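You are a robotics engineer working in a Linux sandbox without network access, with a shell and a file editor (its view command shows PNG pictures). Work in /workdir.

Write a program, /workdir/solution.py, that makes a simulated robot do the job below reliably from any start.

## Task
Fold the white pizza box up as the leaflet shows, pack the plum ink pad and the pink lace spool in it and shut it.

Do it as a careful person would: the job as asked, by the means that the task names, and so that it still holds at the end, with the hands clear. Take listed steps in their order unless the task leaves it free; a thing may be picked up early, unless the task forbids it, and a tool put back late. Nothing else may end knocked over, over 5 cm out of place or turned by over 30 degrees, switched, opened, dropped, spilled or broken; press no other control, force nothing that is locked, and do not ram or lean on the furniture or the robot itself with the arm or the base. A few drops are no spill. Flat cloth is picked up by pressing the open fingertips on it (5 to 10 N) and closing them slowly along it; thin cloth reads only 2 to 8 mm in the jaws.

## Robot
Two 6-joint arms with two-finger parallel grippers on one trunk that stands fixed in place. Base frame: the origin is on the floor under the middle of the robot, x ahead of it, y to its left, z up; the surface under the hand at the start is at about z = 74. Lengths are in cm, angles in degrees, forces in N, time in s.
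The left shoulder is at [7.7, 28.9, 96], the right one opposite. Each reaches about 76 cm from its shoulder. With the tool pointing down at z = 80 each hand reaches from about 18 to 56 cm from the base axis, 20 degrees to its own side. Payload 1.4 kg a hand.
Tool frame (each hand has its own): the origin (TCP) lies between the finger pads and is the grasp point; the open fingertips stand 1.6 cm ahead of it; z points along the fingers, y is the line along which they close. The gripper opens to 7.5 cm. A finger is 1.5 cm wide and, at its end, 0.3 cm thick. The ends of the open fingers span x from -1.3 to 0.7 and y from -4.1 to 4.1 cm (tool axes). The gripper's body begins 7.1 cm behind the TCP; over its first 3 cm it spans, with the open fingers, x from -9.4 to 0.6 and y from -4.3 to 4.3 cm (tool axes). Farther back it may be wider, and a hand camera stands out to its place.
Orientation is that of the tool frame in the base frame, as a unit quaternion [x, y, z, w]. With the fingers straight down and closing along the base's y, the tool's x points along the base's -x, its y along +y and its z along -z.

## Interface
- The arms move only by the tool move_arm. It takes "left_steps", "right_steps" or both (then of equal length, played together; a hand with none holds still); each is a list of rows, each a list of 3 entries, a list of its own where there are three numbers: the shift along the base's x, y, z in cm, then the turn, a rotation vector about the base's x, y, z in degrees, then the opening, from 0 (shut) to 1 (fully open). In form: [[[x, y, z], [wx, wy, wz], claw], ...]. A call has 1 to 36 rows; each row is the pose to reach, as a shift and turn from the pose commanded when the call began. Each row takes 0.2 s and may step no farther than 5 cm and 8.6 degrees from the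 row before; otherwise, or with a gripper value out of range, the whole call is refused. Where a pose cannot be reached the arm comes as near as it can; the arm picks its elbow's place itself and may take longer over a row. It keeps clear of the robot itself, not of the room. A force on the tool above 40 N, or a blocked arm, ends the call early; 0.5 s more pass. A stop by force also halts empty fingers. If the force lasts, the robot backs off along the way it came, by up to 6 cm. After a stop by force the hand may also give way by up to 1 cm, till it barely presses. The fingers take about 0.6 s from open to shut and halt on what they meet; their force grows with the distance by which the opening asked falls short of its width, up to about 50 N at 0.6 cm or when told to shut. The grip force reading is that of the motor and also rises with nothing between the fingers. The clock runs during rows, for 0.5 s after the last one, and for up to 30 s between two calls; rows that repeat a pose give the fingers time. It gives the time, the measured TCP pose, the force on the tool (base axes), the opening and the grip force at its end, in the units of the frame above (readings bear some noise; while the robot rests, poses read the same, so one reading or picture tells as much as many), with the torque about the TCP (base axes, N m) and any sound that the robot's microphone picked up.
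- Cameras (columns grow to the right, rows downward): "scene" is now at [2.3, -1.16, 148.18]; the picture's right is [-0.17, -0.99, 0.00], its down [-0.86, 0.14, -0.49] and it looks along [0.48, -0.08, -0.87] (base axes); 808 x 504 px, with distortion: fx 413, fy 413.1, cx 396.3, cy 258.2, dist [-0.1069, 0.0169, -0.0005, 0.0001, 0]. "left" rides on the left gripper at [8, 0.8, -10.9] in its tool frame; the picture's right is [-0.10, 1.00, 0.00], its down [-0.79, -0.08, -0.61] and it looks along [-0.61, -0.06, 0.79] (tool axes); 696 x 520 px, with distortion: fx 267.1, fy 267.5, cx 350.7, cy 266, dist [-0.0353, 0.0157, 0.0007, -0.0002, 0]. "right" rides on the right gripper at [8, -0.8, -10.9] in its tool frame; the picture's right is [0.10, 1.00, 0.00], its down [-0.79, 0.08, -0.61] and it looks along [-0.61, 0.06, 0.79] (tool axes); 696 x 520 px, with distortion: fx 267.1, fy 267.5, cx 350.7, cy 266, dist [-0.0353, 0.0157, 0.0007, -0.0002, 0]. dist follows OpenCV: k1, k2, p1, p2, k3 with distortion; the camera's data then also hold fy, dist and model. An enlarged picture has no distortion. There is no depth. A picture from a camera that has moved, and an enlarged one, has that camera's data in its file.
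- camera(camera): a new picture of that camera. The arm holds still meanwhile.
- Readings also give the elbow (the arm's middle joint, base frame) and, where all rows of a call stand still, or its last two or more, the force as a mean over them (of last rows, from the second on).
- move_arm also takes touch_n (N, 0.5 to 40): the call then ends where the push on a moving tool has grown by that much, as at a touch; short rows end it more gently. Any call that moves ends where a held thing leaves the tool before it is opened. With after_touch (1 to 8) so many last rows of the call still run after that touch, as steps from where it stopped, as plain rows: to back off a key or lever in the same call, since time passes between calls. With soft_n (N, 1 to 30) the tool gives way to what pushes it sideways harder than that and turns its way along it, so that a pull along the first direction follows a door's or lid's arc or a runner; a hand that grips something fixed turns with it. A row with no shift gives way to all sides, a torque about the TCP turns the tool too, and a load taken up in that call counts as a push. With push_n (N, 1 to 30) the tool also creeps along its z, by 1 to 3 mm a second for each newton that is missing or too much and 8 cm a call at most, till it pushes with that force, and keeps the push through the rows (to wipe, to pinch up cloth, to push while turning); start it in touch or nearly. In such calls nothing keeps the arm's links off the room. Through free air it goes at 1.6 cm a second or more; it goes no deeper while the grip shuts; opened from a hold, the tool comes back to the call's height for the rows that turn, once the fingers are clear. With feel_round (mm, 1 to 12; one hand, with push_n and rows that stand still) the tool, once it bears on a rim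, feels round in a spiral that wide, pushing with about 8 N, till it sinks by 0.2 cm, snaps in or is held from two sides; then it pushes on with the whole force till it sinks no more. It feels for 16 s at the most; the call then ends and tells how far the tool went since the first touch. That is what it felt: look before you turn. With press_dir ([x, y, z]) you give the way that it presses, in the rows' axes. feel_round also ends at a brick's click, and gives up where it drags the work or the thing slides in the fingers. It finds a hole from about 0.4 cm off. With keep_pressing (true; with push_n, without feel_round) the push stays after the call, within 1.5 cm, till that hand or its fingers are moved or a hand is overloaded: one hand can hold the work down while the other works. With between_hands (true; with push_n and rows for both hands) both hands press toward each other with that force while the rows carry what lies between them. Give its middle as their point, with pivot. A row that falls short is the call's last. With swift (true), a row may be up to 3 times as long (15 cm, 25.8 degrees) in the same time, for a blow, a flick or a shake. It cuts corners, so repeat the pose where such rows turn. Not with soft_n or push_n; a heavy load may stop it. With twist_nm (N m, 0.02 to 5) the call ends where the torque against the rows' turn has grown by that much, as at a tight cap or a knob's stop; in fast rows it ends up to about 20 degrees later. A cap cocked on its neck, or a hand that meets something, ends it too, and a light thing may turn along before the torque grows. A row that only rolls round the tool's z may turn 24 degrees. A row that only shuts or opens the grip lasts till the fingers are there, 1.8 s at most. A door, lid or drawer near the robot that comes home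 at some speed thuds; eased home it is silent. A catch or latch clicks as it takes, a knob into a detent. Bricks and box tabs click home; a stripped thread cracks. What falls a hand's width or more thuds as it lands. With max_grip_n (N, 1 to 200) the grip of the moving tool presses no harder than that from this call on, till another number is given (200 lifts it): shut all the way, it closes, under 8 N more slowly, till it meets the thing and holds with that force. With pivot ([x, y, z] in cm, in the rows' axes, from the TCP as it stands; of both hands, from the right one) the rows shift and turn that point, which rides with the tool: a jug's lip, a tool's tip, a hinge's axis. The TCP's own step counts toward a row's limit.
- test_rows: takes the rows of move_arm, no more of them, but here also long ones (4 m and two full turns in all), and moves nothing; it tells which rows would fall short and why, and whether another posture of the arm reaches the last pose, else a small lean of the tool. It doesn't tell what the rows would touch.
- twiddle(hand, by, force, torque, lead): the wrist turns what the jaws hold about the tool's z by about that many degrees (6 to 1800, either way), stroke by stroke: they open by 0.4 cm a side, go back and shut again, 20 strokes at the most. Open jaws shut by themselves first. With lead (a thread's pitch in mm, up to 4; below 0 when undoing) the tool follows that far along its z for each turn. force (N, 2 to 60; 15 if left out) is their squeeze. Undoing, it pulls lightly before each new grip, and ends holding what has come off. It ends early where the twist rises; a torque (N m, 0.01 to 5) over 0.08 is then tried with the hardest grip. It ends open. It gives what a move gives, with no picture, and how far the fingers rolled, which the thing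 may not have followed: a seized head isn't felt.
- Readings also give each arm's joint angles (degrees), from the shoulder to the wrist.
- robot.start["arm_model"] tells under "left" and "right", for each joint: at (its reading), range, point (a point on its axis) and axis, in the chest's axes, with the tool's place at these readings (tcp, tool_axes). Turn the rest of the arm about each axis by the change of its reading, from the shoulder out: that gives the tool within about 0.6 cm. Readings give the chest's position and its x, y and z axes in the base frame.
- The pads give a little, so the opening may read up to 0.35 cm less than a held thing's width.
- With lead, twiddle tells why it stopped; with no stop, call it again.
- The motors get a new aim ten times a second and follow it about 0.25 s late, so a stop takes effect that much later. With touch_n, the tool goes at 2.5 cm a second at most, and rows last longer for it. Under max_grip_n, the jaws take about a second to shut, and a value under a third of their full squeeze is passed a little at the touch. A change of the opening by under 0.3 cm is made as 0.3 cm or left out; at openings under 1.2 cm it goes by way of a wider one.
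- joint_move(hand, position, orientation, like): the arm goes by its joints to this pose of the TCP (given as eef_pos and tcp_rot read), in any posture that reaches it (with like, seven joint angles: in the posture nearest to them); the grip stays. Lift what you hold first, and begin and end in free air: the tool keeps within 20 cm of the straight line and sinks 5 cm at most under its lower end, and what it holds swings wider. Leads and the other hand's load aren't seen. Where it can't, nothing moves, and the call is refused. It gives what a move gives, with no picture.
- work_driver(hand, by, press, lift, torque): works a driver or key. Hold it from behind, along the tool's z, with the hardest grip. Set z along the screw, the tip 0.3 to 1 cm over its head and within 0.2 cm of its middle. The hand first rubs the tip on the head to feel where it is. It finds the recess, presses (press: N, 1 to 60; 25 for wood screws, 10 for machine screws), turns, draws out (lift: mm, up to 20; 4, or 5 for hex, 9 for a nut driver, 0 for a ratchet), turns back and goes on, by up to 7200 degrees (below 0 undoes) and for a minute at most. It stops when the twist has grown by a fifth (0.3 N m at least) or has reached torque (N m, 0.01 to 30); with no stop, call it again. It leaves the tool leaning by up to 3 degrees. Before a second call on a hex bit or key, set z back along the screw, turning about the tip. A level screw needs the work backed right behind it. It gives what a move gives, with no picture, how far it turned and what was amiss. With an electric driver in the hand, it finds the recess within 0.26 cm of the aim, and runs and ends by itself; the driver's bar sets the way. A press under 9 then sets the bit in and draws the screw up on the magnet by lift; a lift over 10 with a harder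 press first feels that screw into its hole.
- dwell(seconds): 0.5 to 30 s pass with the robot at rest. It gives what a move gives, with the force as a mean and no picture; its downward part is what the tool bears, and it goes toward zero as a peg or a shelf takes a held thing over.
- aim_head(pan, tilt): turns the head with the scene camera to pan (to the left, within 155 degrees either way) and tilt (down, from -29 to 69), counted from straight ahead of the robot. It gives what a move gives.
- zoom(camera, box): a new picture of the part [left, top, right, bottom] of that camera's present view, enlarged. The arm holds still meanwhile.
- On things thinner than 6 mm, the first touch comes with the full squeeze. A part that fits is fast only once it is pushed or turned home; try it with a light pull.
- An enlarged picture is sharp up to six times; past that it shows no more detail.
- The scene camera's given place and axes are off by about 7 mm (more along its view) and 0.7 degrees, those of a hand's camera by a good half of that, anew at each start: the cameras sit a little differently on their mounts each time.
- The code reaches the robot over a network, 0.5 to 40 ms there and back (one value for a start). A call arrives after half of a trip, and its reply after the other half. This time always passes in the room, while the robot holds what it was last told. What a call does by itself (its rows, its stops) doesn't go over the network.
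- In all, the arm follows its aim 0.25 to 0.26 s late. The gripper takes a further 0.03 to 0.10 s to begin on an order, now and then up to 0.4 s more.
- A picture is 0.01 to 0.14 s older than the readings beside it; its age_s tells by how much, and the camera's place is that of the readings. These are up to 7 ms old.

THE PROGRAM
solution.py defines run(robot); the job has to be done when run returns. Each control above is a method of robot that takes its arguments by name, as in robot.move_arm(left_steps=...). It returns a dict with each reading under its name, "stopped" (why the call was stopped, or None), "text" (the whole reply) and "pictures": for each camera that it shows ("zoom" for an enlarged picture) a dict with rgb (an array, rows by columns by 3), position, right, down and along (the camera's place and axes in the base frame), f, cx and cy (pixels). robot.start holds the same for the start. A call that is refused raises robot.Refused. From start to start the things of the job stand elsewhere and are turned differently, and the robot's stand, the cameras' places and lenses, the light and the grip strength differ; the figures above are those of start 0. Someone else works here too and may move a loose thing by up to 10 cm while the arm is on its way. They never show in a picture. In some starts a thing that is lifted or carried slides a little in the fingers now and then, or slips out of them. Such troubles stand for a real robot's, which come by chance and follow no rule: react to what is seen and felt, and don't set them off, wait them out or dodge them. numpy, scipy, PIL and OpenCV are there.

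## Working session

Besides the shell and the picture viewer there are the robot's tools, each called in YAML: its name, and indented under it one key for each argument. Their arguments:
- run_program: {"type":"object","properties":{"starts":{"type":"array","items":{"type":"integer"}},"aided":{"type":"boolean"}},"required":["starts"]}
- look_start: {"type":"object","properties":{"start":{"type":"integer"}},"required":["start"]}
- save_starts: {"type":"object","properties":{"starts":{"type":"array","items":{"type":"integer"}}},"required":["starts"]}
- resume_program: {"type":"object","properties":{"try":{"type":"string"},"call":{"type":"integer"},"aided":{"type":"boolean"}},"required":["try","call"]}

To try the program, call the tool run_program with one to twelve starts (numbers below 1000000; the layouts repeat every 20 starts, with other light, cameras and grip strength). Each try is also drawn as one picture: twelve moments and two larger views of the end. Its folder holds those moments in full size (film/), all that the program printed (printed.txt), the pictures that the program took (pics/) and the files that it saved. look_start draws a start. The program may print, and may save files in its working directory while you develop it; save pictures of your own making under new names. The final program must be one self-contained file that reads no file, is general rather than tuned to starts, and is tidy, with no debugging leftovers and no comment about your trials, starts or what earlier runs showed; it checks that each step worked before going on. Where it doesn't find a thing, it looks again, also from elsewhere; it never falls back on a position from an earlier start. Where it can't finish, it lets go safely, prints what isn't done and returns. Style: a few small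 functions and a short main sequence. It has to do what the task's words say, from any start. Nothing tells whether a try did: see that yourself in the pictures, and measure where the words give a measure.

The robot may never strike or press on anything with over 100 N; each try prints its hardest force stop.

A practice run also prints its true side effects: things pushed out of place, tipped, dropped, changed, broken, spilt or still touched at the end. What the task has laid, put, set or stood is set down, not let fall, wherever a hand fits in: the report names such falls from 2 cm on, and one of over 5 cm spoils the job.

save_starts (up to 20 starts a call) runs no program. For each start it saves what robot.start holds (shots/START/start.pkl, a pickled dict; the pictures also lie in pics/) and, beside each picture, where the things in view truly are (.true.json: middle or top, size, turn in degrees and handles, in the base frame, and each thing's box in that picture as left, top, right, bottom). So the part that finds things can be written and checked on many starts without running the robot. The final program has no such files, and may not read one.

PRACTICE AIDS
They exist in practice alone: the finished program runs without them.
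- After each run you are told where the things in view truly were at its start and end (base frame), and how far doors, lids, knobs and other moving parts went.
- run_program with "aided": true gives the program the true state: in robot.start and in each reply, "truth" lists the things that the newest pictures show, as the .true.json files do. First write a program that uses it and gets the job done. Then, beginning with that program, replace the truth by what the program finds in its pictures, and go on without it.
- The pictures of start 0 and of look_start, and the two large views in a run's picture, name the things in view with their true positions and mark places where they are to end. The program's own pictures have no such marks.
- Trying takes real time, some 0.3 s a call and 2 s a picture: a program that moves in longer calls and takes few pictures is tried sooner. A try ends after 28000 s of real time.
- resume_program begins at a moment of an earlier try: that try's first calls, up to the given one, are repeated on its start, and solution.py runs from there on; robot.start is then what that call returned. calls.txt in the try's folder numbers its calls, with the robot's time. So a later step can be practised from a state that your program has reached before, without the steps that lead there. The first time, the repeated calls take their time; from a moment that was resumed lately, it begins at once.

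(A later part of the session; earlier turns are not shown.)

```bash
cd /workdir && cat src/c_cell.py src/d_survey.py
```

```text
# ---------------------------------------------------------------- the robot and what it knows

Way = namedtuple("Way", "p R opening tip force")
Hold = namedtuple("Hold", "hand way")
WORLD = box_at(0, 0, 0)
SWING_SHARES = (0, 0.06, 0.12, 0.2, 0.3, 0.42)
ROOMY_PLACES = np.array([[40.0, 6.0, 0.0], [40.0, 14.0, -16.0]])


class Stopped(Exception):
    """A move did not end as planned; the step has to be begun anew."""


def way_in(frame, point, R, opening=0.0, finger=0, force=(0, 0, 0), part=TIP):
    """A way point: a finger's tip (0: the middle between both) at this point, pressing with this force."""
    tip, R = part + finger * opening / 2 * Y, frame[1] @ R
    return Way(frame[0] + frame[1] @ point - R @ tip, R, opening, tip, frame[1] @ force)


def in_step(ways):
    """Pairs up the hands' way points; a hand that has run out of them stays at its last."""
    count = max(map(len, ways.values()))
    return [{hand: own[min(i, len(own) - 1)] for hand, own in ways.items()} for i in range(count)]


def parked(hand):
    return way_in(WORLD, (30, 42 * SIGN[hand], 22), attitude(140 * SIGN[hand]), OPEN)


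class Cell:
    def __init__(self, robot):
        self.robot, self.reply = robot, robot.start
        self.model = {hand: ArmModel(hand) for hand in HANDS}
        self.aim = {hand: self.read(hand) for hand in HANDS}
        self.opening, self.unsure = dict.fromkeys(HANDS, OPEN), set(HANDS)
        self.box, self.angles = box_at(*ROOMY_PLACES[0]), dict.fromkeys(PANELS, 0.0)
        self.eye, self.obstacles, self.distances, self.table_edge = None, np.zeros(GRID.shape[:2], np.uint8), None, 0.0
        self.white, self.bare, self.items, self.hold, self.pinching, self.clicks = 1.0, None, {}, None, False, 0

    def call(self, control, **arguments):
        try:
            self.reply = {**self.reply, **getattr(self.robot, control)(**arguments)}
        except self.robot.Refused as why:
            raise Stopped(why) from why
        self.clicks += self.reply["text"].count("click")
        return self.reply

    def wait(self, seconds):
        self.call("dwell", seconds=seconds)

    def read(self, hand):
        return np.array(self.reply[hand + "_eef_pos"], float), Rotation.from_quat(self.reply[hand + "_tcp_rot"]).as_matrix()

    def width(self, hand):
        return self.reply[hand + "_width"]

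    def feel(self, hand, tip):
        """Where this point of the tool truly is and the force that it exerts, from the joints' give."""
        q = joints(hand, *self.read(hand))
        give = joints(hand, *self.aim[hand]) - q
        p, R = self.model[hand].tool(q - give * SERVO / FLEX)
        weight = np.array([1, 1, 1, 7, 7, 7])
        return p + R @ tip, np.linalg.lstsq(torques(hand, q, tip, np.eye(3)) * weight[:, None], weight * SERVO * np.radians(give), rcond=None)[0]

    def expect(self, hand, way, within):
        """Ends the step if something has kept the fingertip from this way point."""
        if math.dist(self.feel(hand, way.tip)[0], way.p + way.R @ way.tip) > within:
            raise Stopped("the hand is not where it should be")

    def way(self, *arguments, **options):
        return way_in(self.box, *arguments, **options)

    def swing(self, hand, way):
        """Way points that take the hand to this one by an even turn of its joints."""
        model = self.model[hand]
        start, end = joints(hand, *self.aim[hand]), joints(hand, *model.order(way))
        stops = np.linspace(start, end, int(abs(end - start).max() / 7) + 2)[1:-1]
        return [Way(*model.tool(q), way.opening, TIP, np.zeros(3)) for q in stops] + [way]

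    def move(self, ways, cm=3.0, deg=7.5, **options):
        """Takes each hand through its way points, at most cm and deg a row."""
        goals = [{hand: (*self.model[hand].order(way), way.opening) for hand, way in stage.items()} for stage in in_step(ways)]
        for _ in range(12):
            rows = self.rows_through(goals, cm, deg)
            goals = self.play(rows[:36], options) + rows[36:]
            if not goals:
                return
        raise Stopped("the move does not come to an end")

    def rows_through(self, goals, cm, deg):
        rows, last = [], dict(self.aim)
        for goal in goals:
            legs = {hand: (p - last[hand][0], turn_of(R @ last[hand][1].T)) for hand, (p, R, _) in goal.items()}
            count = max(1, *(math.ceil(max(np.linalg.norm(shift) / cm, np.linalg.norm(spin) / deg) - 1e-3) for shift, spin in legs.values()))
            rows += [{hand: (last[hand][0] + shift * i / count, turn(spin * i / count) @ last[hand][1], goal[hand][2])
                      for hand, (shift, spin) in legs.items()} for i in range(1, count + 1)]
            last.update(goal)
        return rows

    def play(self, rows, options):
        """One call of move_arm. Returns the rows that are left if it ended because card slid out of the jaws."""
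        steps = {hand + "_steps": [[(row[hand][0] - self.aim[hand][0]).tolist(), turn_of(row[hand][1] @ self.aim[hand][1].T).tolist(),
                                    min(row[hand][2] / OPEN, 1.0)] for row in rows] for hand in rows[0]}
        reply = self.call("move_arm", **steps, **options)
        short = re.search(r"out of reach.*?row (\d+)", reply["text"])
        for row in rows[:int(short[1]) - 1] if short else rows:
            self.aim.update({hand: goal[:2] for hand, goal in row.items()})
        self.opening.update({hand: goal[2] for hand, goal in rows[-1].items()})
        meant = {hand: (*self.aim[hand], self.opening[hand]) for hand in HANDS}
        if reply["stopped"]:
            self.aim = {hand: self.read(hand) for hand in HANDS}
        if reply["stopped"] or short:
            self.unsure = set(HANDS)
        if reply["stopped"] and "left the tool" in reply["stopped"]:
            row = re.search(r"row (\d+)", reply["stopped"])
            return [{**meant, **rest} for rest in rows[min(int(row[1]) if row else 36, len(rows)) - 1:]]
        if reply["stopped"] or short:
            raise Stopped(reply["stopped"] or "out of reach")
        return []

    def raised(self, hand, way):
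        """This way point with the whole arm swung up from the shoulder."""
        p, R = links(hand, joints(hand, way.p, way.R) - [0, 14, 0, 0, 0, 0])[:2]
        return way._replace(p=p, R=R)

    def go(self, hand, ways, **options):
        self.move({hand: ways}, **options)

    def park(self, *hands):
        """Takes the hands aside. After a stop only a move by the joints makes the commanded pose known again."""
        self.move({hand: self.swing(hand, parked(hand)) for hand in hands}, cm=4.5, deg=8.4)
        for hand in sorted(self.unsure & set(hands)):
            p, R = self.aim[hand]
            with suppress(Stopped):
                self.call("joint_move", hand=hand, position=p.tolist(), orientation=Rotation.from_matrix(R).as_quat().tolist())
                self.unsure.remove(hand)

    def touch(self, hand, way):
        """Lowers the fingertip on to the surface at this way point and corrects the arm's height by it."""
        in_air = np.clip(self.feel(hand, way.tip)[1][2], -4, 0)
        for depth in np.arange(0, 1.7, 0.2):
            self.go(hand, [way._replace(p=way.p - depth * UP)] * 2, cm=0.4)
            tip, force = self.feel(hand, way.tip)
            if force[2] < in_air - 6:
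                self.model[hand].x[2] -= tip[2] - (way.p + way.R @ way.tip)[2]
                return
        raise Stopped("nothing under the fingertip")

    def picture(self, around, half=120):
        """An enlarged picture of these points from the head."""
        pixels = self.eye.pixels(around)
        size = np.array(self.eye.image.shape[1::-1])
        half = min(max(half, *((np.ptp(pixels, axis=0) / 2 + 18) * [1, 1.6])), 300) * np.array([1, 1 / 1.6])
        middle = np.clip((pixels.min(0) + pixels.max(0)) / 2, half, size - half)
        reply = self.call("zoom", camera="scene", box=[int(edge) for edge in (*(middle - half), *(middle + half))])
        return Camera(reply["pictures"]["zoom"]).at(self.eye.p, self.eye.R)

    def hidden(self, cam):
        return hidden_by_robot(cam, [links(hand, joints(hand, *self.read(hand))) for hand in HANDS])

    def evidence(self, cam):
        return card_evidence(cam, self.hidden(cam), self.white)

    def look(self, *free, **expected):
        """Measures the box's place and the named creases anew; returns how far the box has moved."""
        before, place, angles = corners(self.box, {})[:4], place_of(self.box), {**self.angles, **expected}
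        for tries in range(4):
            lost = tries == 1 and fit < 0.9
            cam = self.picture(corners(box_at(*place), angles), 220 if lost else 120)
            rows, columns = np.array([(20, 90), (20, 170), (80, 90), (80, 170)]).T
            lift = cv2.getPerspectiveTransform(np.float32([columns, rows]).T.copy(), np.float32(cam.pixels(GRID[rows, columns])))
            faces, backdrop = self.evidence(cam), cv2.warpPerspective(self.obstacles, lift, cam.image.shape[1::-1])
            if lost:
                place, angles = search_box(cam, faces, backdrop, place_of(self.box), {**self.angles, **expected}), {**self.angles, **expected}
            found, bent, fit = fit_box(cam, faces, backdrop, place, angles, [*free, *expected])
            settled, place, angles = math.dist(found[:2], place[:2]) < 2 and not lost, found, {**angles, **bent}
            if settled and fit > 0.8:
                self.box, self.angles = box_at(*place), angles
                return np.linalg.norm(corners(self.box, {})[:4] - before, axis=1).max()
        raise Stopped("the box does not look as it should")

    def make_sure(self):
        """Ends the step if the box is no longer where the hands are heading."""
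        if self.look() > 1.5:
            raise Stopped("the box has been moved")

    def clearance(self, points, berth=0.0):
        """How far each point is from the leaflet, which leans back, and from the items with this berth round them."""
        height = points[:, 2] - TABLE
        cells = (points[:, :2] - 0.45 * height[:, None] * [1, 0] - GRID[0, 0, :2]) / CELL
        gaps = [0.9 * map_coordinates(self.distances, cells.T, order=1, mode="nearest")]
        for item, place in self.items.values():
            beside = abs((points - [*place[:2], TABLE]) @ turn(place[2] * UP))[:, :2] - item.rim.max(0)[:2]
            gaps.append(np.maximum(beside.max(1) - berth, height - item.height - 3 * berth))
        return np.min(gaps, axis=0)


class Rehearsal(Cell):
    """Takes down the poses of a step without moving, to judge where the box should lie for it."""

    def __init__(self, cell, act, berth=0.0):
        self.__dict__.update(cell.__dict__, angles=dict(cell.angles), stages=[{}], latest={}, swung=[], shapes=[], berth=berth)
        self.look()
        act(self)

    def call(self, control, **arguments):
        return self.reply

    def swing(self, hand, way):
        self.swung.append(way)
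        return [way]

    def move(self, ways, **options):
        stages = in_step(ways)
        self.latest = stages[-1]
        for stage in stages:
            known = self.stages[-1]
            change = max(np.linalg.norm(way.p - known[hand].p) / 3 + np.linalg.norm(way.R - known[hand].R) / 0.5
                         + np.linalg.norm(way.force - known[hand].force) / 8 if hand in known else 9 for hand, way in stage.items())
            if change > (0.3 if stage is stages[-1] else 1):
                self.stages.append({**known, **stage})

    def park(self, *hands):
        self.swung += [way for hand, way in self.stages[-1].items() if hand in hands]
        self.stages.append({hand: way for hand, way in self.stages[-1].items() if hand not in hands})

    def touch(self, hand, way):
        self.go(hand, [way])

    def feel(self, hand, tip):
        way = self.latest[hand]
        return way.p + way.R @ tip, way.force

    def look(self, *free, **expected):
        self.angles.update(expected)
        self.shapes.append(rim_of(WORLD, self.angles) - WORLD[0])
        return 0.0

    def margins(self, place):
        """The room (about in cm) that the step has with the box at this place, by what limits it."""
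        box = box_at(*place)
        R = box[1] @ self.box[1].T
        shape = np.vstack(self.shapes) @ box[1].T + box[0]
        found = {"table": [place[0] - 5.5 - self.table_edge + 1], "things": [self.clearance(shape, self.berth).min()],
                 "joints": [], "trunk": [], "arms": [9]}
        solids = {}
        for stage in self.stages:
            for hand, way in stage.items():
                if id(way) not in solids:
                    there = way._replace(p=box[0] + R @ (way.p - self.box[0]), R=R @ way.R, force=R @ way.force)
                    solids[id(way)] = self.judge(hand, there, any(way is other for other in self.swung), found)
            if len(stage) == 2:
                found["arms"] += [gap_between(*pair) - 0.7 for pair in zip(*(solids[id(way)] for way in stage.values()))]
        return {limit: min(values) for limit, values in found.items()}

    def judge(self, hand, way, swung, found):
        """Notes the room that the arm has at a way point and on its swing there. Returns its spheres, as told and as they truly are."""
        told, true, rest = (joints(hand, *pose) for pose in (self.model[hand].order(way), way[:2], parked(hand)[:2]))
        fingers = np.vstack([(FINGER_SPHERES + [0, 0, way.opening / 2, 0, 0]) * [1, 1, side, 1, 1] for side in (1, -1)])
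        found["table"].append(2 + (way.p[0] - self.table_edge - 1) * np.clip(-way.force[2] / 8, 0, 1))
        found["joints"].append((np.minimum(told - LIMITS[:, 0], LIMITS[:, 1] - told) / [3, 3, 7, 3, 3, 3]).min() - math.dist(links(hand, true).p, way.p))
        told, true = ([links(hand, q + share * (rest - q)).frames for share in (SWING_SHARES if swung else (0,))] for q in (told, true))
        centres, radii = spheres(HAND_SPHERES, told + true)
        beyond = centres[:, ::2] - TRUNK_CORNER
        found["trunk"].append((np.hypot(*np.maximum(beyond, 0).T) + np.minimum(beyond.max(1), 0) - radii).min() - 0.5)
        centres, radii = spheres(np.vstack([HAND_SPHERES[2:], fingers]), true)
        found["things"].append((self.clearance(centres) - radii).min())
        return [spheres(np.vstack([ARM_SPHERES, fingers]), postures) for postures in (told, true)]

    def best_place(self):
        """Where the box lies now if there is room enough, else the nearest place with more of it."""
        here = place_of(self.box)

        def crowding(place):
            room = np.array(list(self.margins(place).values()))
            detour = np.linalg.norm((place - np.array([here, ROOMY_PLACES[0]])) * [1, 1, 0.3], axis=1).sum()
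            return np.log(np.exp(-2 * room).sum() + 0.4) / 2 + 0.008 * detour + (place[2] / 45) ** 4

        if min(self.margins(here).values()) > 0.9:
            return here
        start = min(here, *ROOMY_PLACES, key=crowding)
        simplex = np.vstack([start, start + np.diag([4, -5, 10])])
        best = minimize(crowding, start, method="Nelder-Mead", options=dict(initial_simplex=simplex, maxfev=70, xatol=0.4, fatol=0.01))
        return best.x if best.fun < crowding(here) - 0.1 else here


# ---------------------------------------------------------------- getting to know the room and the arms

# Poses of the left hand for looking at the blank: x and y from its middle, height, azimuth, lean, tilt.
VIEWS = ((-6, 8, 13, 170, -5, 0), (-6, 12, 10, 150, 0, 15), (-8, 8, 8, 120, 35, -10), (0, 12, 8, 82, 35, 10), (-2, 8, 11, 82, 0, -45),
         (-10, -8, 9, 82, 35, -20), (2, -10, 8, 82, 30, -10), (-2, -12, 10, 105, 35, 30), (0, 14, 11, 150, 20, 50), (2, 16, 11, 180, 5, 50),
         (0, 10, 8, 210, 35, 10), (0, 8, 8, 225, 20, -10), (-2, 0, 11, 225, -5, 45), (-8, -10, 8, 220, 5, 0))


def survey(cell):
    """Finds the blank and takes it as the measure of where the head's camera truly is."""
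    cell.park(*HANDS)
    for pan, tilt in ((5, 63), (0, 68), (18, 56), (-18, 56)):
        cell.call("aim_head", pan=pan, tilt=tilt)
        cell.eye = Camera(cell.call("camera", camera="scene")["pictures"]["scene"])
        fit, cell.white, place = find_blank(cell.eye, cell.hidden(cell.eye))
        if fit > 0.55:
            break
    else:
        return False
    cell.box = box_at(*place)
    map_table(cell)
    cell.look()
    cam, _, _ = fit_flat(cell.picture(corners(cell.box, {})), cell.box[0], cell.box, (8, 4, 2, 2), 0.8, 0.8)
    cell.eye = cell.eye.at(cam.p, cam.R)
    map_table(cell)
    return True


def map_table(cell):
    """Maps the tall white things that stand beyond the blank, and where the table is bare."""
    outline = (FACES @ cell.box[1].T + cell.box[0] - GRID[0, 0])[..., 1::-1] / CELL
    blank = cv2.dilate(fill(np.zeros(GRID.shape[:2], np.uint8), outline, 1), np.ones((5, 5))) > 0
    cell.white = np.percentile(cell.eye.from_above(cell.eye.whiteness())[blank], 65)
    white = cell.eye.from_above(cell.evidence(cell.eye))
    red, green, _ = cell.eye.from_above(cell.eye.image).transpose(2, 0, 1) + 1
    redness, x = red / green, GRID[..., 0]
    beyond = (x > cell.box[0][0] + 8) & ~blank & (white > 0) & (redness < np.median(redness[blank]) + 0.07)
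    solid = cv2.morphologyEx(cv2.morphologyEx(beyond.astype(np.uint8), cv2.MORPH_CLOSE, np.ones((3, 3))), cv2.MORPH_OPEN, np.ones((17, 17)))
    _, labels = cv2.connectedComponents(solid)
    tall = solid * np.isin(labels, labels[x > 75])    # what is tall hides the table far behind it
    cell.obstacles = cv2.morphologyEx(tall, cv2.MORPH_CLOSE, np.ones((1, 31)))
    cell.distances = CELL * (cv2.distanceTransform(1 - cell.obstacles, cv2.DIST_L2, 5) - cv2.distanceTransform(cell.obstacles, cv2.DIST_L2, 5))
    wood = (white < 0) & (redness < np.median(redness[white < 0]) + 0.08)
    cell.bare = CELL * cv2.distanceTransform(cv2.medianBlur((wood | blank).astype(np.uint8), 3), cv2.DIST_L2, 5)
    on_table = np.median(cell.bare[:, abs(GRID[0, :, 1]) < 25], axis=1) > 2
    cell.table_edge = min(corners(cell.box, {})[:, 0].min(), x[on_table, 0].min(initial=99) - 2)


def sight_of_blank(cell, hand, cam, read, reaches):
    """What a picture from the hand tells of its camera's true place; None if the blank's rim is not found."""
    model, q = cell.model[hand], joints(hand, *read)
    centre = model.tool(q)[0]
    seen, firmness, hits = fit_flat(model.camera(cam, read), centre, cell.box, reaches, reaches[0] / 12, reaches[0] / 6)
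    spread = np.linalg.inv(firmness + 1e-3 * np.eye(6)) + np.diag(np.repeat([0.08, 0.12], 3) ** 2)
    return (cam, read, q, seen, centre, np.linalg.cholesky(np.linalg.inv(spread)).T) if hits > 40 else None


def calibrate(cell, hand):
    """Learns how far the arm's readings are off by looking at the flat blank from several sides."""
    model, s = cell.model[hand], SIGN[hand]
    middle = np.array([np.clip(cell.box[0][0], 37, 44), cell.box[0][1] / 2 - 3 + 3 * (s > 0), 0])
    pictures, fingertips, sights = [], [], []
    for x, y, w, azimuth, lean, tilt in VIEWS:
        way = way_in(WORLD, middle + (x, s * y, w), attitude(s * azimuth, lean, s * tilt), OPEN)
        with suppress(Stopped):
            cell.go(hand, cell.swing(hand, way) + [way] * 2, cm=4.5, deg=8.4)
        cam, read = Camera(cell.call("camera", camera=hand)["pictures"][hand]), cell.read(hand)
        pictures.append((cam, read))
        tips = finger_corners(cam, read, cell.width(hand))
        fingertips += [(cam, read, *tips)] if tips else []
        sights += filter(None, [sight_of_blank(cell, hand, cam, read, (50, 30, 16, 8, 4, 2)[min(2 * len(sights), 2):])])
        model.learn(fingertips, sights)
    cell.park(hand)
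    sights = list(filter(None, (sight_of_blank(cell, hand, cam, read, (8, 4, 2)) for cam, read in pictures)))
    misfit = model.learn(fingertips, sights)
    return cell.look() < 0.3 and len(sights) > len(VIEWS) // 2 and np.median(abs(misfit)) < 1.5
```

```bash
cd /workdir && cat src/e_folding.py
```

```text
# ---------------------------------------------------------------- the tray

def hold_down(cell, hand, u, v, lean, force, tilt=0, azimuth=90):
    """Pins the blank to the table with the shut fingers."""
    R, depth = attitude(azimuth * SIGN[hand], lean, tilt), 0.1
    cell.go(hand, cell.swing(hand, cell.way((u, v, 9), R)))
    cell.make_sure()
    cell.go(hand, [cell.way((u, v, w), R) for w in (1.2, 0.6, CARD - depth, CARD - depth)])
    for _ in range(4):
        cell.hold = Hold(hand, cell.way((u, v, CARD - depth), R, force=force))
        cell.go(hand, [cell.hold.way], cm=0.4)
        lack = cell.feel(hand, TIP)[1][2] - force[2]
        if abs(lack) < 2.5:
            break
        depth += np.clip(lack / 30, -0.25, 0.25)


def let_go(cell):
    hand, way = cell.hold
    lifted = [way._replace(p=way.p + w * UP, force=np.zeros(3)) for w in (0.1, 1, 9)]
    cell.go(hand, lifted[:2], cm=0.5)
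    cell.hold = None
    cell.go(hand, lifted[2:])
    cell.park(hand)


def stop_holding(cell):
    cell.park(OTHER[cell.hold.hand])
    let_go(cell)


def lift_edge(cell, hand, hinge, outward, edge, azimuth, lean, pushes, top):
    """Presses a finger's pad against a cut edge, which lies so far out from a crease and so high, and swings it up."""
    R, finger = facing(azimuth, lean, 5, outward)
    length, flat = math.hypot(*edge), edge[1] < 1

    def at(angle, out=0.1, up=0.0, push=0.0, down=0.0):
        c, n = cs(angle + math.degrees(math.atan2(edge[1], edge[0])))
        along, across = c * outward + n * UP, c * UP - n * outward
        bending = np.interp(angle, (0, 13, 40), (0, 29, 41)) / length if push else 0
        point = hinge + (length + out) * along + (up - edge[1] + 0.5 * (not flat)) * UP
        return cell.way(point, R, 6, finger, bending * across - push * along - flat * down * UP)

    cell.go(hand, cell.swing(hand, at(0, 0.9, 8)) + [at(0, 0.9, 1)])
    if flat:
        cell.touch(hand, at(0, 0.9))
    cell.go(hand, [at(0, 0.9, 0.5), at(0, 0.8, 0.2), at(0, 0.7, down=4)], cm=0.6)
    cell.go(hand, [at(0, push=newton, down=4) for newton in np.linspace(1, pushes[0], 7)], cm=1)
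    cell.go(hand, [at(top * share, push=np.interp(share, (0, 1), pushes)) for share in np.linspace(0, 1, 19) ** 1.3], cm=2)
    cell.wait(3)
    cell.go(hand, [at(top, 0, push=pushes[1] / 2), at(top, 0), at(top - 15, 0.5), at(top - 25, 2.5, 1), at(top - 25, 2.5, 7)], cm=2)


def side_hand(s):
    return "left" if s > 0 else "right"


def crease_side(cell, s, attempt):
    """Pins a side and swings the rest of the blank up by its opposite edge, which leaves the side raised a little."""
    hand, (c, n) = side_hand(-s), cs(max(cell.angles[SIDE[-s]], 0))
    hold_down(cell, side_hand(s), 9.7 * s, -4, 36, (-3 * s, 0, -14), tilt=10)
    lift_edge(cell, hand, (8.65 * s, -4, 0), -s * X, (17.3 + 4.8 * c, 4.8 * n), 90 * SIGN[hand], 38, (9.5 + attempt, 8.5 + attempt), 44 + 2 * s)
    stop_holding(cell)
    cell.look(SIDE[-s], **{SIDE[s]: 16})


def beside(cell, s, out, w, opening, push=0.0, tilt=0.0):
    """The inner fingertip of a side's hand, so far out from that side's foot and so high."""
    hand = side_hand(s)
    R, finger = facing(90 * SIGN[hand], 38, tilt, s * X)
    return cell.way((s * (8.9 + out), 0.3 * SIGN[hand], w), R, opening, -finger, (-s * push, 0, 0))


def under_edge(cell, s, angle, out=0.0, up=0.0, push=0.0):
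    """The fingertip below a side's edge, as far below as the table lets it at the start."""
    c, n = cs(angle)
    below = min(4.8 * cs(cell.angles[SIDE[s]])[1] - 0.15, 1.6)
    return beside(cell, s, 4.8 * c + 0.14 * n + 0.3 * below + out, 4.8 * n - below + up, np.interp(angle, (30, 80), (0, 3)), push)


def bend_side(cell, s, attempt):
    """Bends a creased side till a fingertip fits well under it."""
    hand, start, at = side_hand(s), cell.angles[SIDE[s]], partial(under_edge, cell, s)
    hold_down(cell, OTHER[hand], -1.6 * s, 0, 38, (5 * s, 0, -19), tilt=10)
    cell.go(hand, cell.swing(hand, at(start, 0.9, 7)) + [at(start, 0.9, 2.5)])
    cell.go(hand, [at(start, 0.9), at(start, push=3), *(at(angle, push=9.5 + attempt) for angle in np.linspace(start + 4, 62, 8))], cm=1)
    cell.wait(4)
    cell.go(hand, [at(52, push=3), at(38), at(28, 1), at(28, 1, 7)], cm=1)
    stop_holding(cell)
    cell.look(**{SIDE[s]: 28})


def raise_side(cell, s, attempt):
    """Pushes a side over, well beyond upright, so that it springs back to upright."""
    hand, start, top, at = side_hand(s), cell.angles[SIDE[s]], 153.5 + 2 * attempt, partial(under_edge, cell, s)

    def on_face(angle):
        c, n = np.array(cs(angle - 2)) * (np.interp(angle, (115, 145), (3.2, 3.9)) - 0.15 * attempt)
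        return beside(cell, s, c, 0.14 + n, 3, tilt=np.interp(angle, (92, 135), (0, 14)))

    hold_down(cell, OTHER[hand], -4 * s, 0, 38, (2.5 * s, 0, -19), tilt=10)
    cell.go(hand, cell.swing(hand, at(start, 0.7, 7)) + [at(start, 0.7, 2.5)])
    cell.go(hand, [at(start, 0.7), *(at(angle, push=min(1 + (angle - start) / 6, 5)) for angle in np.linspace(start, 90, 9))], cm=1)
    for _ in range(22):    # the arm is too soft to follow the arc blindly
        tip, force = cell.feel(hand, on_face(90).tip)
        u, _, w = (tip - cell.box[0]) @ cell.box[1]
        angle = math.degrees(math.atan2(w - 0.14, s * u - 8.9)) + 2
        if angle > top - 1.5 or np.linalg.norm(force) > 21:
            break
        force = cell.box[1] @ (force @ cell.box[1][:, 0], 0, min(force[2], 0))
        cell.go(hand, [on_face(min(angle + np.interp(angle, (125, 140), (12, 5)), top))._replace(force=force)], cm=0.6)
    cell.wait(8)
    cell.go(hand, [on_face(angle) for angle in np.linspace(top - 12, 90, 5)] + [at(84, 0.8, 0.7), at(84, 0.8, 6)], cm=1.5)
    stop_holding(cell)
    cell.look(**{SIDE[s]: 92, ear_name(s, "left"): -30, ear_name(s, "right"): -30})


def ear_name(s, hand):
    return f"{SIDE[s]} {'front' if hand == 'left' else 'back'} ear"


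def fold_ear(cell, s, hand, attempt):
    """Grips an ear from above and twists it in."""
    t, wall, now = SIGN[hand], cell.angles[SIDE[s]], cell.angles[ear_name(s, hand)]
    start, top = max(now, 0 if s > 0 else 22), 153 + attempt

    def at(angle, opening=0.0, up=0.0, loose=0.0):
        along, across = (np.array([-s * n, t * c, 0]) for c, n in (cs(angle), cs(angle + 90)))
        azimuth = math.degrees(math.atan2(along[1], along[0]))
        R, out = (attitude(azimuth, 20), 5.1 - 0.5 * loose) if s > 0 else (attitude(azimuth + 180), 3.6 - 1.3 * loose)
        side = cell.box[0] + cell.box[1] @ (8.65 * s, 7.58 * t, 0), cell.box[1] @ turn(-s * (1.5 + loose * (wall - 91.5)) * Y)
        return way_in(side, (2.4 + up) * UP + out * along + loose * 3 * cs(now - start)[1] * across, R, opening)

    hold_down(cell, OTHER[hand], 0, -16.5 * t, 30, (0, 0, -8))
    cell.go(hand, cell.swing(hand, at(start, 7, 6, 1)) + [at(start, 7, 0, 1)])
    cell.go(hand, [at(start, 7 * share, 0, share) for share in (0.8, 0.6, 0.4, 0.2, 0, 0, 0, 0)], max_grip_n=20)
    cell.go(hand, [at(angle) for angle in np.linspace(start, top, 19)], deg=8)
    cell.wait(6)
    cell.go(hand, [at(angle) for angle in np.linspace(top, 93, 8)] + [at(93, 2.5)] * 4 + [at(93, 2.5, 6)], deg=8)
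    stop_holding(cell)
    cell.look(SIDE[s], **{ear_name(s, hand): 91})


def before_front(cell, v, w, opening, tilt, side, force=(0, 0), u=-1, lean=17):
    """The left hand across the front wall, with its outer (1) or inner (-1) fingertip at v, w."""
    R, outer = facing(180, lean, tilt, Y)
    return cell.way((u, v, w), R, opening, side * outer, (0, *force))


def outside_front(front, r):
    """The point (v, w) on the front wall's outside that lies r from its foot."""
    c, n = cs(front)
    return 7.9 + r * c + CARD / 2 * n, CARD / 2 + r * n - CARD / 2 * c


def lift_front(cell, attempt):
    hold_down(cell, "right", 0, -4.5, 38, (0, 4, -16))
    lift_edge(cell, "left", (0, 13.2, 0), Y, (4.75, 0), 180, 25, (13.5 + attempt, 8 + attempt), 39 + 2 * attempt)
    stop_holding(cell)
    cell.look(inner=16)


def raise_front(cell, attempt):
    """Slides a finger under the lifted edge and on under the front wall, and stands that up."""
    def at(v, w, tilt=62, force=(0, 0)):
        return before_front(cell, v, w, 6, tilt, 1, force, lean=12)

    def rising(front, share=1.0):
        r, moment = np.interp(front, (8, 35), (6.0, 4.1)), np.interp(front, (0, 13, 40, 90), (0, 25, 35, 40))
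        force = share * moment / r * np.array(cs(front + 90 + np.interp(front, (25, 45), (25, 5))))
        return at(*outside_front(front, r), np.interp(front, (25, 80), (62, 45)), force)

    hold_down(cell, "right", -0.5, -1, 36, (0, 5, -17), -24, 140)
    cell.go("left", cell.swing("left", at(21, 8)) + [at(21, 1.7)])
    cell.go("left", [at(21, 0.1, force=(0, -1 - attempt)), at(17, 0.1, force=(-1, -1 - attempt)), at(14.1, 0.1, force=(-2, 0))], cm=1)
    cell.go("left", [rising(front) for front in np.linspace(5, 92, 18)], cm=1)
    cell.wait(7)
    cell.go("left", [rising(80, 0.4), rising(60, 0), rising(40, 0), at(17, 6, 55), at(21, 11, 45)], cm=1.2)
    stop_holding(cell)
    cell.look("inner", front=48)


def roll_front(cell, attempt):
    """One finger backs the front wall, the other sweeps the inner wall over and down, and the palm presses its tabs home."""
    def at(v, w, opening, tilt, force=(0, 0), u=-4.5, part=HEEL):
        R, outer = facing(180, np.interp(tilt, (10, 50), (-25, -5)), tilt, Y)
        return cell.way((u, v, w), R, opening, outer, (0, *force), part)

    def press(inward, *stops):
        cell.go("left", [at(8.04, w, opening, 0, (-inward, -down), 6.3, PALM) for w, opening, down in stops for _ in range(4)], cm=0.6)

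    sweep = ((3.3, 4.7, 62, (-10, -4)), (3.3, 4.5, 45, (-8, -7)), (3.3, 4.1, 30, (-7, -8)), (3.3, 3.7, 15, (-7, -8)),
             (3.2, 3.4, 0, (-7, -8)), (2.7, 3.3, 0, (-7, -8)), (2.2, 3.0, 0, (-7, -8)))
    hold_down(cell, "right", -1.5, -3.5, 36, (0, 4, -15), -24, 140)
    cell.go("left", cell.swing("left", at(22, 8, 4, 56)) + [at(20, 2.2, 4, 62)], max_grip_n=200)
    cell.go("left", [at(15.5, 2.2, 4, 62, (-1, 0)), at(12, 2.9, 4.4, 62, (-4, 0)), at(9.5, 3.3, 4.7, 62, (-6, -1)), at(8.04, *sweep[0])], cm=0.8)
    cell.go("left", [at(8.04, *stop) for stop in sweep[1:] for _ in range(2)], cm=0.8, deg=5)
    cell.expect("left", at(8.04, *sweep[-1]), 1.4)
    press(6, (5.3, 3, 12), (5.15, 2.6, 19), (5.3, 2.6, 5))
    press(1, (5.3, 2.6, 4))
    let_go(cell)
    for narrowest, hardest in ((0.85, 21), (0.85, 25), (0.7, 27), (0.95, 27), (0.8, 27)):
        press(1, (5.4, 2.2, 1), (5.5, 1.6, 0), (5.5, narrowest, 0), (5.5, narrowest, 0))
        press(1, (5.3, narrowest, 9), (5.15, narrowest, 16), (5.05, narrowest, hardest), (5.05, narrowest, hardest), (5.1, 1.8, hardest))
        if cell.clicks:
            press(1, (5.05, 1.8, 27), (5.05, 1.8, 27), (5.3, 1.8, 6))
            break
    cell.go("left", [at(8.4, *stop) for stop in ((2.1, 2, 0), (2.2, 3.5, 3), (2.4, 5, 6), (2.8, 6, 10), (4.5, 6, 20), (7, 6, 25), (12, 6, 25))], cm=1.5)
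    cell.park("left")
    cell.angles.update(top=85, inner=95, far=90, near=90)
    cell.look(front=90)


def drag(cell, place):
    """Slides the blank over the table under two fingertips, which trail behind the wrists."""
    start = place_of(cell.box)
    x, _, yaw = (start + place) / 2
    spots = {hand: (np.clip(39 - x + v * cs(yaw)[1], -6, 6), v) for hand, v in (("left", 5.5), ("right", -15.5))}

    def spot(hand, place):
        return np.array([*place[:2], 0]) + turn(place[2] * UP) @ (*spots[hand], 0)

    def at(hand, share, w, pull=0.0, push=0.0):
        shift = spot(hand, place) - spot(hand, start)
        ahead = shift / max(np.linalg.norm(shift), 1.0)
        R = turn(13 * np.cross(UP, ahead)) @ attitude(115 * SIGN[hand], 16)
        return way_in(WORLD, spot(hand, start + share * (place - start)) + w * UP, R, force=pull * ahead - push * UP)

    shortest, longest = sorted(np.linalg.norm(spot(hand, place) - spot(hand, start)) for hand in HANDS)
    if shortest < 0.4 * longest:    # it does not turn about a fingertip that stands still, so this is only the first half of a detour
        place = (start + place) / 2 + [0, 4 if start[1] < 5 else -4, 0]
    cell.move({hand: cell.swing(hand, at(hand, 0, 9)) for hand in HANDS})
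    cell.make_sure()
    cell.move({hand: [at(hand, 0, 1)] for hand in HANDS})
    for hand in HANDS:
        cell.touch(hand, at(hand, 0, CARD))
    cell.move({hand: [at(hand, share, CARD, 6.5, 9) for share in (*np.linspace(0, 1, 11), 1)] + [at(hand, 1, CARD, 0, 4)]
               for hand in HANDS}, cm=1.2)
    cell.move({hand: [at(hand, 1, w) for w in (1, 9)] for hand in HANDS})
    cell.park(*HANDS)
    cell.box = box_at(*place)
    cell.look()


# ---------------------------------------------------------------- the lid

def on_wall(cell, opening=0.0, up=0.0, box=None):
    """The left hand astride the front wall or, till that is locked, astride the far side."""
    if not cell.clicks:
        R = turn((90 - cell.angles["far"]) * Y)
        return way_in(box or cell.box, 8.65 * X + (2.6 + up) * R[:, 2], R @ attitude(90, 10), opening)
    depth = 1.3 if len(cell.items) == 2 else 2.4    # clear of what is packed
    return way_in(box or cell.box, (-1, 7.56, depth + up), attitude(180, 10), opening)


def pinch_wall(cell):
    if not cell.pinching:
        cell.go("left", cell.swing("left", on_wall(cell, 4, 8)))
        cell.make_sure()
        cell.go("left", [on_wall(cell, 4)] + [on_wall(cell)] * 5, max_grip_n=200)
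        cell.pinching = True
    cell.go("left", [on_wall(cell)])


def release_wall(cell):
    if cell.pinching:
        cell.go("left", [on_wall(cell, 3)] * 3 + [on_wall(cell, 3, 8)])
        cell.pinching = False
        cell.park("left")
        cell.look()


def carry(cell, place):
    """Takes the box to a place by one of its walls, or drags it there if none stands yet."""
    if cell.angles["far"] < 75:
        return drag(cell, place)
    pinch_wall(cell)
    cell.go("left", [on_wall(cell, box=box_at(*stop)) for stop in np.linspace(place_of(cell.box), place, 6)[1:]], cm=1.5, deg=4)
    cell.box = box_at(*place)
    if cell.clicks:
        cell.look("back", "lid")
    else:
        release_wall(cell)


def behind(cell, v, w, tilt, opening=0.0, force=(0, 0), side=1):
    """The right hand lying flat behind the box, with its lower fingertip at v, w."""
    R, lower = facing(180, 12, tilt, -Y)
    return cell.way((0, v, w), R, opening, side * lower, (0, *force))


def outside_lid(back, lid, r, out):
    """The point (v, w) that lies r along the lid and out beyond its middle layer, and the lid's normal."""
    (cb, nb), (c, n) = cs(back), cs(back + lid)
    return np.array([-7.9 - 4.8 * cb - r * c - out * n, 0.14 + 4.8 * nb + r * n - out * c]), np.array([n, c])


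def raise_back(cell, attempt):
    """Tips the tray forward to get the right hand under the lid, and pushes the back wall upright."""
    def tipped(angle):
        R, edge = turn(-angle * X), np.array([0, 8.04, 0])
        return on_wall(cell, box=(cell.box[0] + cell.box[1] @ (edge - R @ edge), cell.box[1] @ R))

    def on_lid(back, lid, r, tilt=72, out=0.0, push=0.0, slide=0.0):
        point, normal = outside_lid(back, lid, r, 0.3 + out)
        return behind(cell, *point, tilt, force=push * normal + slide * normal[::-1] * [-1, 1])

    pinch_wall(cell)
    cell.go("left", [tipped(angle) for angle in (5, 10, 15)], deg=3)
    cell.go("right", cell.swing("right", behind(cell, -38, 14, 65)) + [behind(cell, -36, 6.5, 72), behind(cell, -27.5, 6.5, 72)])
    cell.move({"left": [tipped(angle) for angle in (12, 8, 4, 0)], "right": [on_lid(12, 12, 16), on_lid(15, 15, 16)]}, cm=1.5, deg=3)
    cell.go("right", [on_lid(25, 20, 16, push=1.5), on_lid(35, 25, 16, push=1.5)], cm=2)
    cell.go("right", [on_lid(back, 25, r, push=30 / (r + 4.5), slide=-1) for back, r in ((45, 10), (50, 7), (55, 4))], cm=2)
    cell.go("right", [on_lid(back, 25, 3.5, 65, push=4.5) for back in (64, 73, 82, 91)], cm=1)
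    cell.wait(7)
    cell.go("right", [on_lid(back, 20, 3.5, 70) for back in (80, 65, 50)]
            + [on_lid(45, 20, 3.5, 70, 3), behind(cell, -32, 9, 65), cell.way((0, -34, 20), attitude(200, 20))], cm=2)
    cell.park("right")
    cell.look(back=43, lid=3)


def astride(cell, panel, angles, point, heading, flip, opening):
    """Fingers on both faces of a panel; the point and the fingers' heading are those on the flat blank."""
    R, t = folded({**cell.angles, **angles})[panel]
    along = np.array([*cs(heading), 0])
    return cell.way(R @ (*point, 0) + t, R @ np.column_stack([np.cross(flip * UP, along), flip * UP, along]), opening)


def fold_wing(cell, s, attempt):
    """Grips a wing from the lid's end and twists it in."""
    wing, back, lid = SIDE[s] + " wing", cell.angles["back"], cell.angles["lid"]
    start, top, r, heading = max(15, cell.angles[wing]), 152, 2.8, 90 + 15 * s
    rest = 0.66 * (top - 14)

    def at(angle, opening=0.0, out=0.0, loose=0.0, share=1.0):
        now = {"lid": lid + share * (60 - back - lid), wing: angle}
        way = astride(cell, wing, now, (s * (8.2 + r), -24.2) - out * np.array(cs(heading)), heading, s, opening)
        slack = r * (cs(angle)[1] - cs(cell.angles[wing])[1])
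        return way._replace(p=way.p - loose * slack * cell.box[1] @ folded(cell.angles)["lid"][0][:, 2])

    pinch_wall(cell)
    cell.go("right", cell.swing("right", at(start, 7, 7, 1, 0)) + [at(start, 7, 0, 1, 0)])
    cell.go("right", [at(start, 7 * share, 0, share, 0) for share in (1, 0.75, 0.5, 0.25, 0, 0, 0)], max_grip_n=200)
    cell.go("right", [at(start + share * (top - start), share=share) for share in np.linspace(0, 1, 20)], deg=8)
    cell.wait(7)
    cell.go("right", [at(angle) for angle in np.linspace(top, rest, 9)] + [at(rest, 2.5)] * 4 + [at(rest, 2.5, 5.5)], deg=8)
    cell.park("right")
    cell.look("back", "lid", **{wing: 90})


def fold_flap(cell, attempt):
    """Bends the flap just so far that it stays springy: it holds the lid shut by pressing on the front wall."""
    start, top = np.array([cell.angles[name] for name in ("back", "lid", "flap")]), 105 + 5 * attempt
    bent, rest = np.array([40, 0, top]), np.array([start[0], 5, 0.66 * (top - 14)])

    def at(angles, opening=0.0, out=0.0):
        return astride(cell, "flap", dict(zip(("back", "lid", "flap"), angles)), (1, -29.1 - out), 58, 1, opening)

    pinch_wall(cell)
    cell.go("right", cell.swing("right", at(start, 6, 4.5)) + [at(start, 6)] + [at(start)] * 5, max_grip_n=200)
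    cell.go("right", [at(angles) for angles in np.linspace(start, bent, 19)], cm=2)
    cell.wait(7)
    cell.go("right", [at(angles) for angles in np.linspace(bent, rest, 9)] + [at(rest, 4)] * 4 + [at(rest, 4, 9)], cm=2)
    cell.park("right")
    cell.look("back", "lid", flap=60)


def shut(cell, attempt):
    """The right hand swings back wall and lid over; the left backs the tray, then tucks the flap in."""
    def backing(push=0.0, v=8.04, w=4.3, opening=1.0):
        return before_front(cell, v, w, opening, 65, 1, (-push, 0), 0, 12)

    def swinging(lid, push, down, back=90, out=0.0):
        """The upper fingertip on the lid and, where it can reach it, the lower one on the back wall."""
        (cb, nb), (c, n) = cs(back), cs(lid)
        tilt = math.degrees(math.acos(-(0.14 - 0.14 * c + 1.14 * n) / OPEN)) - lid + 90 - back
        lower = np.array([-7.9 - 3.66 * cb - 0.14 * nb, 0.14 + 3.66 * nb - 0.14 * cb])
        hinge, normal = outside_lid(back, lid, 0, 0.3)
        behind_wall = (lower + OPEN * np.array(cs(72)) - hinge) @ normal / normal[0] if tilt > 72 else 0
        return behind(cell, lower[0] - behind_wall - out, lower[1], min(tilt, 72), OPEN, (push, -down))

    def tucking(lid, flap, out=0.0, push=0.0):
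        R, t = folded({"back": 90, "lid": lid, "flap": flap})["flap"]
        _, v, w = R @ (0, -29.8, -0.2) + t
        return backing(push, v + out, w, 0)

    release_wall(cell)
    back, lid, flap = min(cell.angles["back"], 80), np.clip(cell.angles["lid"], 2, 55), min(cell.angles["flap"], 65)
    cell.go("left", cell.swing("left", before_front(cell, 12, 9, 1, 40, 1, u=0, lean=12)))
    cell.make_sure()
    cell.go("right", cell.swing("right", behind(cell, -34, 12, 60, OPEN)))
    cell.move({"left": [backing(v=10, w=3.5), backing(v=8.2)],
               "right": [behind(cell, -32, 5, 72, OPEN), behind(cell, -25, 2.8, 72, OPEN), swinging(lid, 0, 0, back, 1)]}, cm=2)
    shares = np.linspace(0, 1, 7)
    cell.move({"left": [backing(2.5 * share) for share in shares],
               "right": [swinging(max(lid, 13 * share), 2.5 * share, 1.2 * share, back + share * (90 - back)) for share in shares]})
    cell.go("right", [swinging(angle, 3, 2.5) for angle in np.arange(65, max(lid, 16), -5)[::-1]], cm=0.5, deg=4)
    cell.move({"left": [backing(2), backing(), backing(v=9, opening=0), backing(v=11, w=6, opening=0), tucking(65, flap, 3.5), tucking(65, flap, 1)],
               "right": [swinging(65, 2, 3), swinging(65, 0, 3)]}, cm=1.2)
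    cell.move({"left": [tucking(65, flap + (107 - flap) * share, push=5 * share) for share in shares],
               "right": [swinging(65, 5 * share, 2) for share in shares]})
    lids = (68, 71, 74, 76, 78, 79, 79)
    cell.move({"left": [tucking(angle, 107, push=5) for angle in lids], "right": [swinging(angle + (angle - 65) / 7, 5, 5) for angle in lids]})
    cell.move({"left": [backing(2, 6.9, 5.6, 0), backing(0, 7.6, 5.8, 0), backing(0, 10, 6.5, 0), before_front(cell, 14, 12, 1, 40, 1)],
               "right": [swinging(81, 1, 5), swinging(81, -1, 6), swinging(81, 0, 6)]}, cm=1.5)
    cell.go("right", [swinging(angle, 1, down) for angle, down in ((83, 7), (86, 8), (89, 10), (92, 12), (92, 14))], cm=0.5, deg=4)
    cell.wait(8)
    cell.go("right", [behind(cell, -8.2, 3.8, 8, OPEN, (0, -8)), behind(cell, -8.5, 4.2, 8, OPEN), behind(cell, -9.3, 5, 8, OPEN),
                      behind(cell, -22, 16, 30, OPEN)], cm=1)
    cell.park(*HANDS)
    cell.wait(5)
    cell.angles["flap"] = 88
    cell.look(back=88, lid=92)
```

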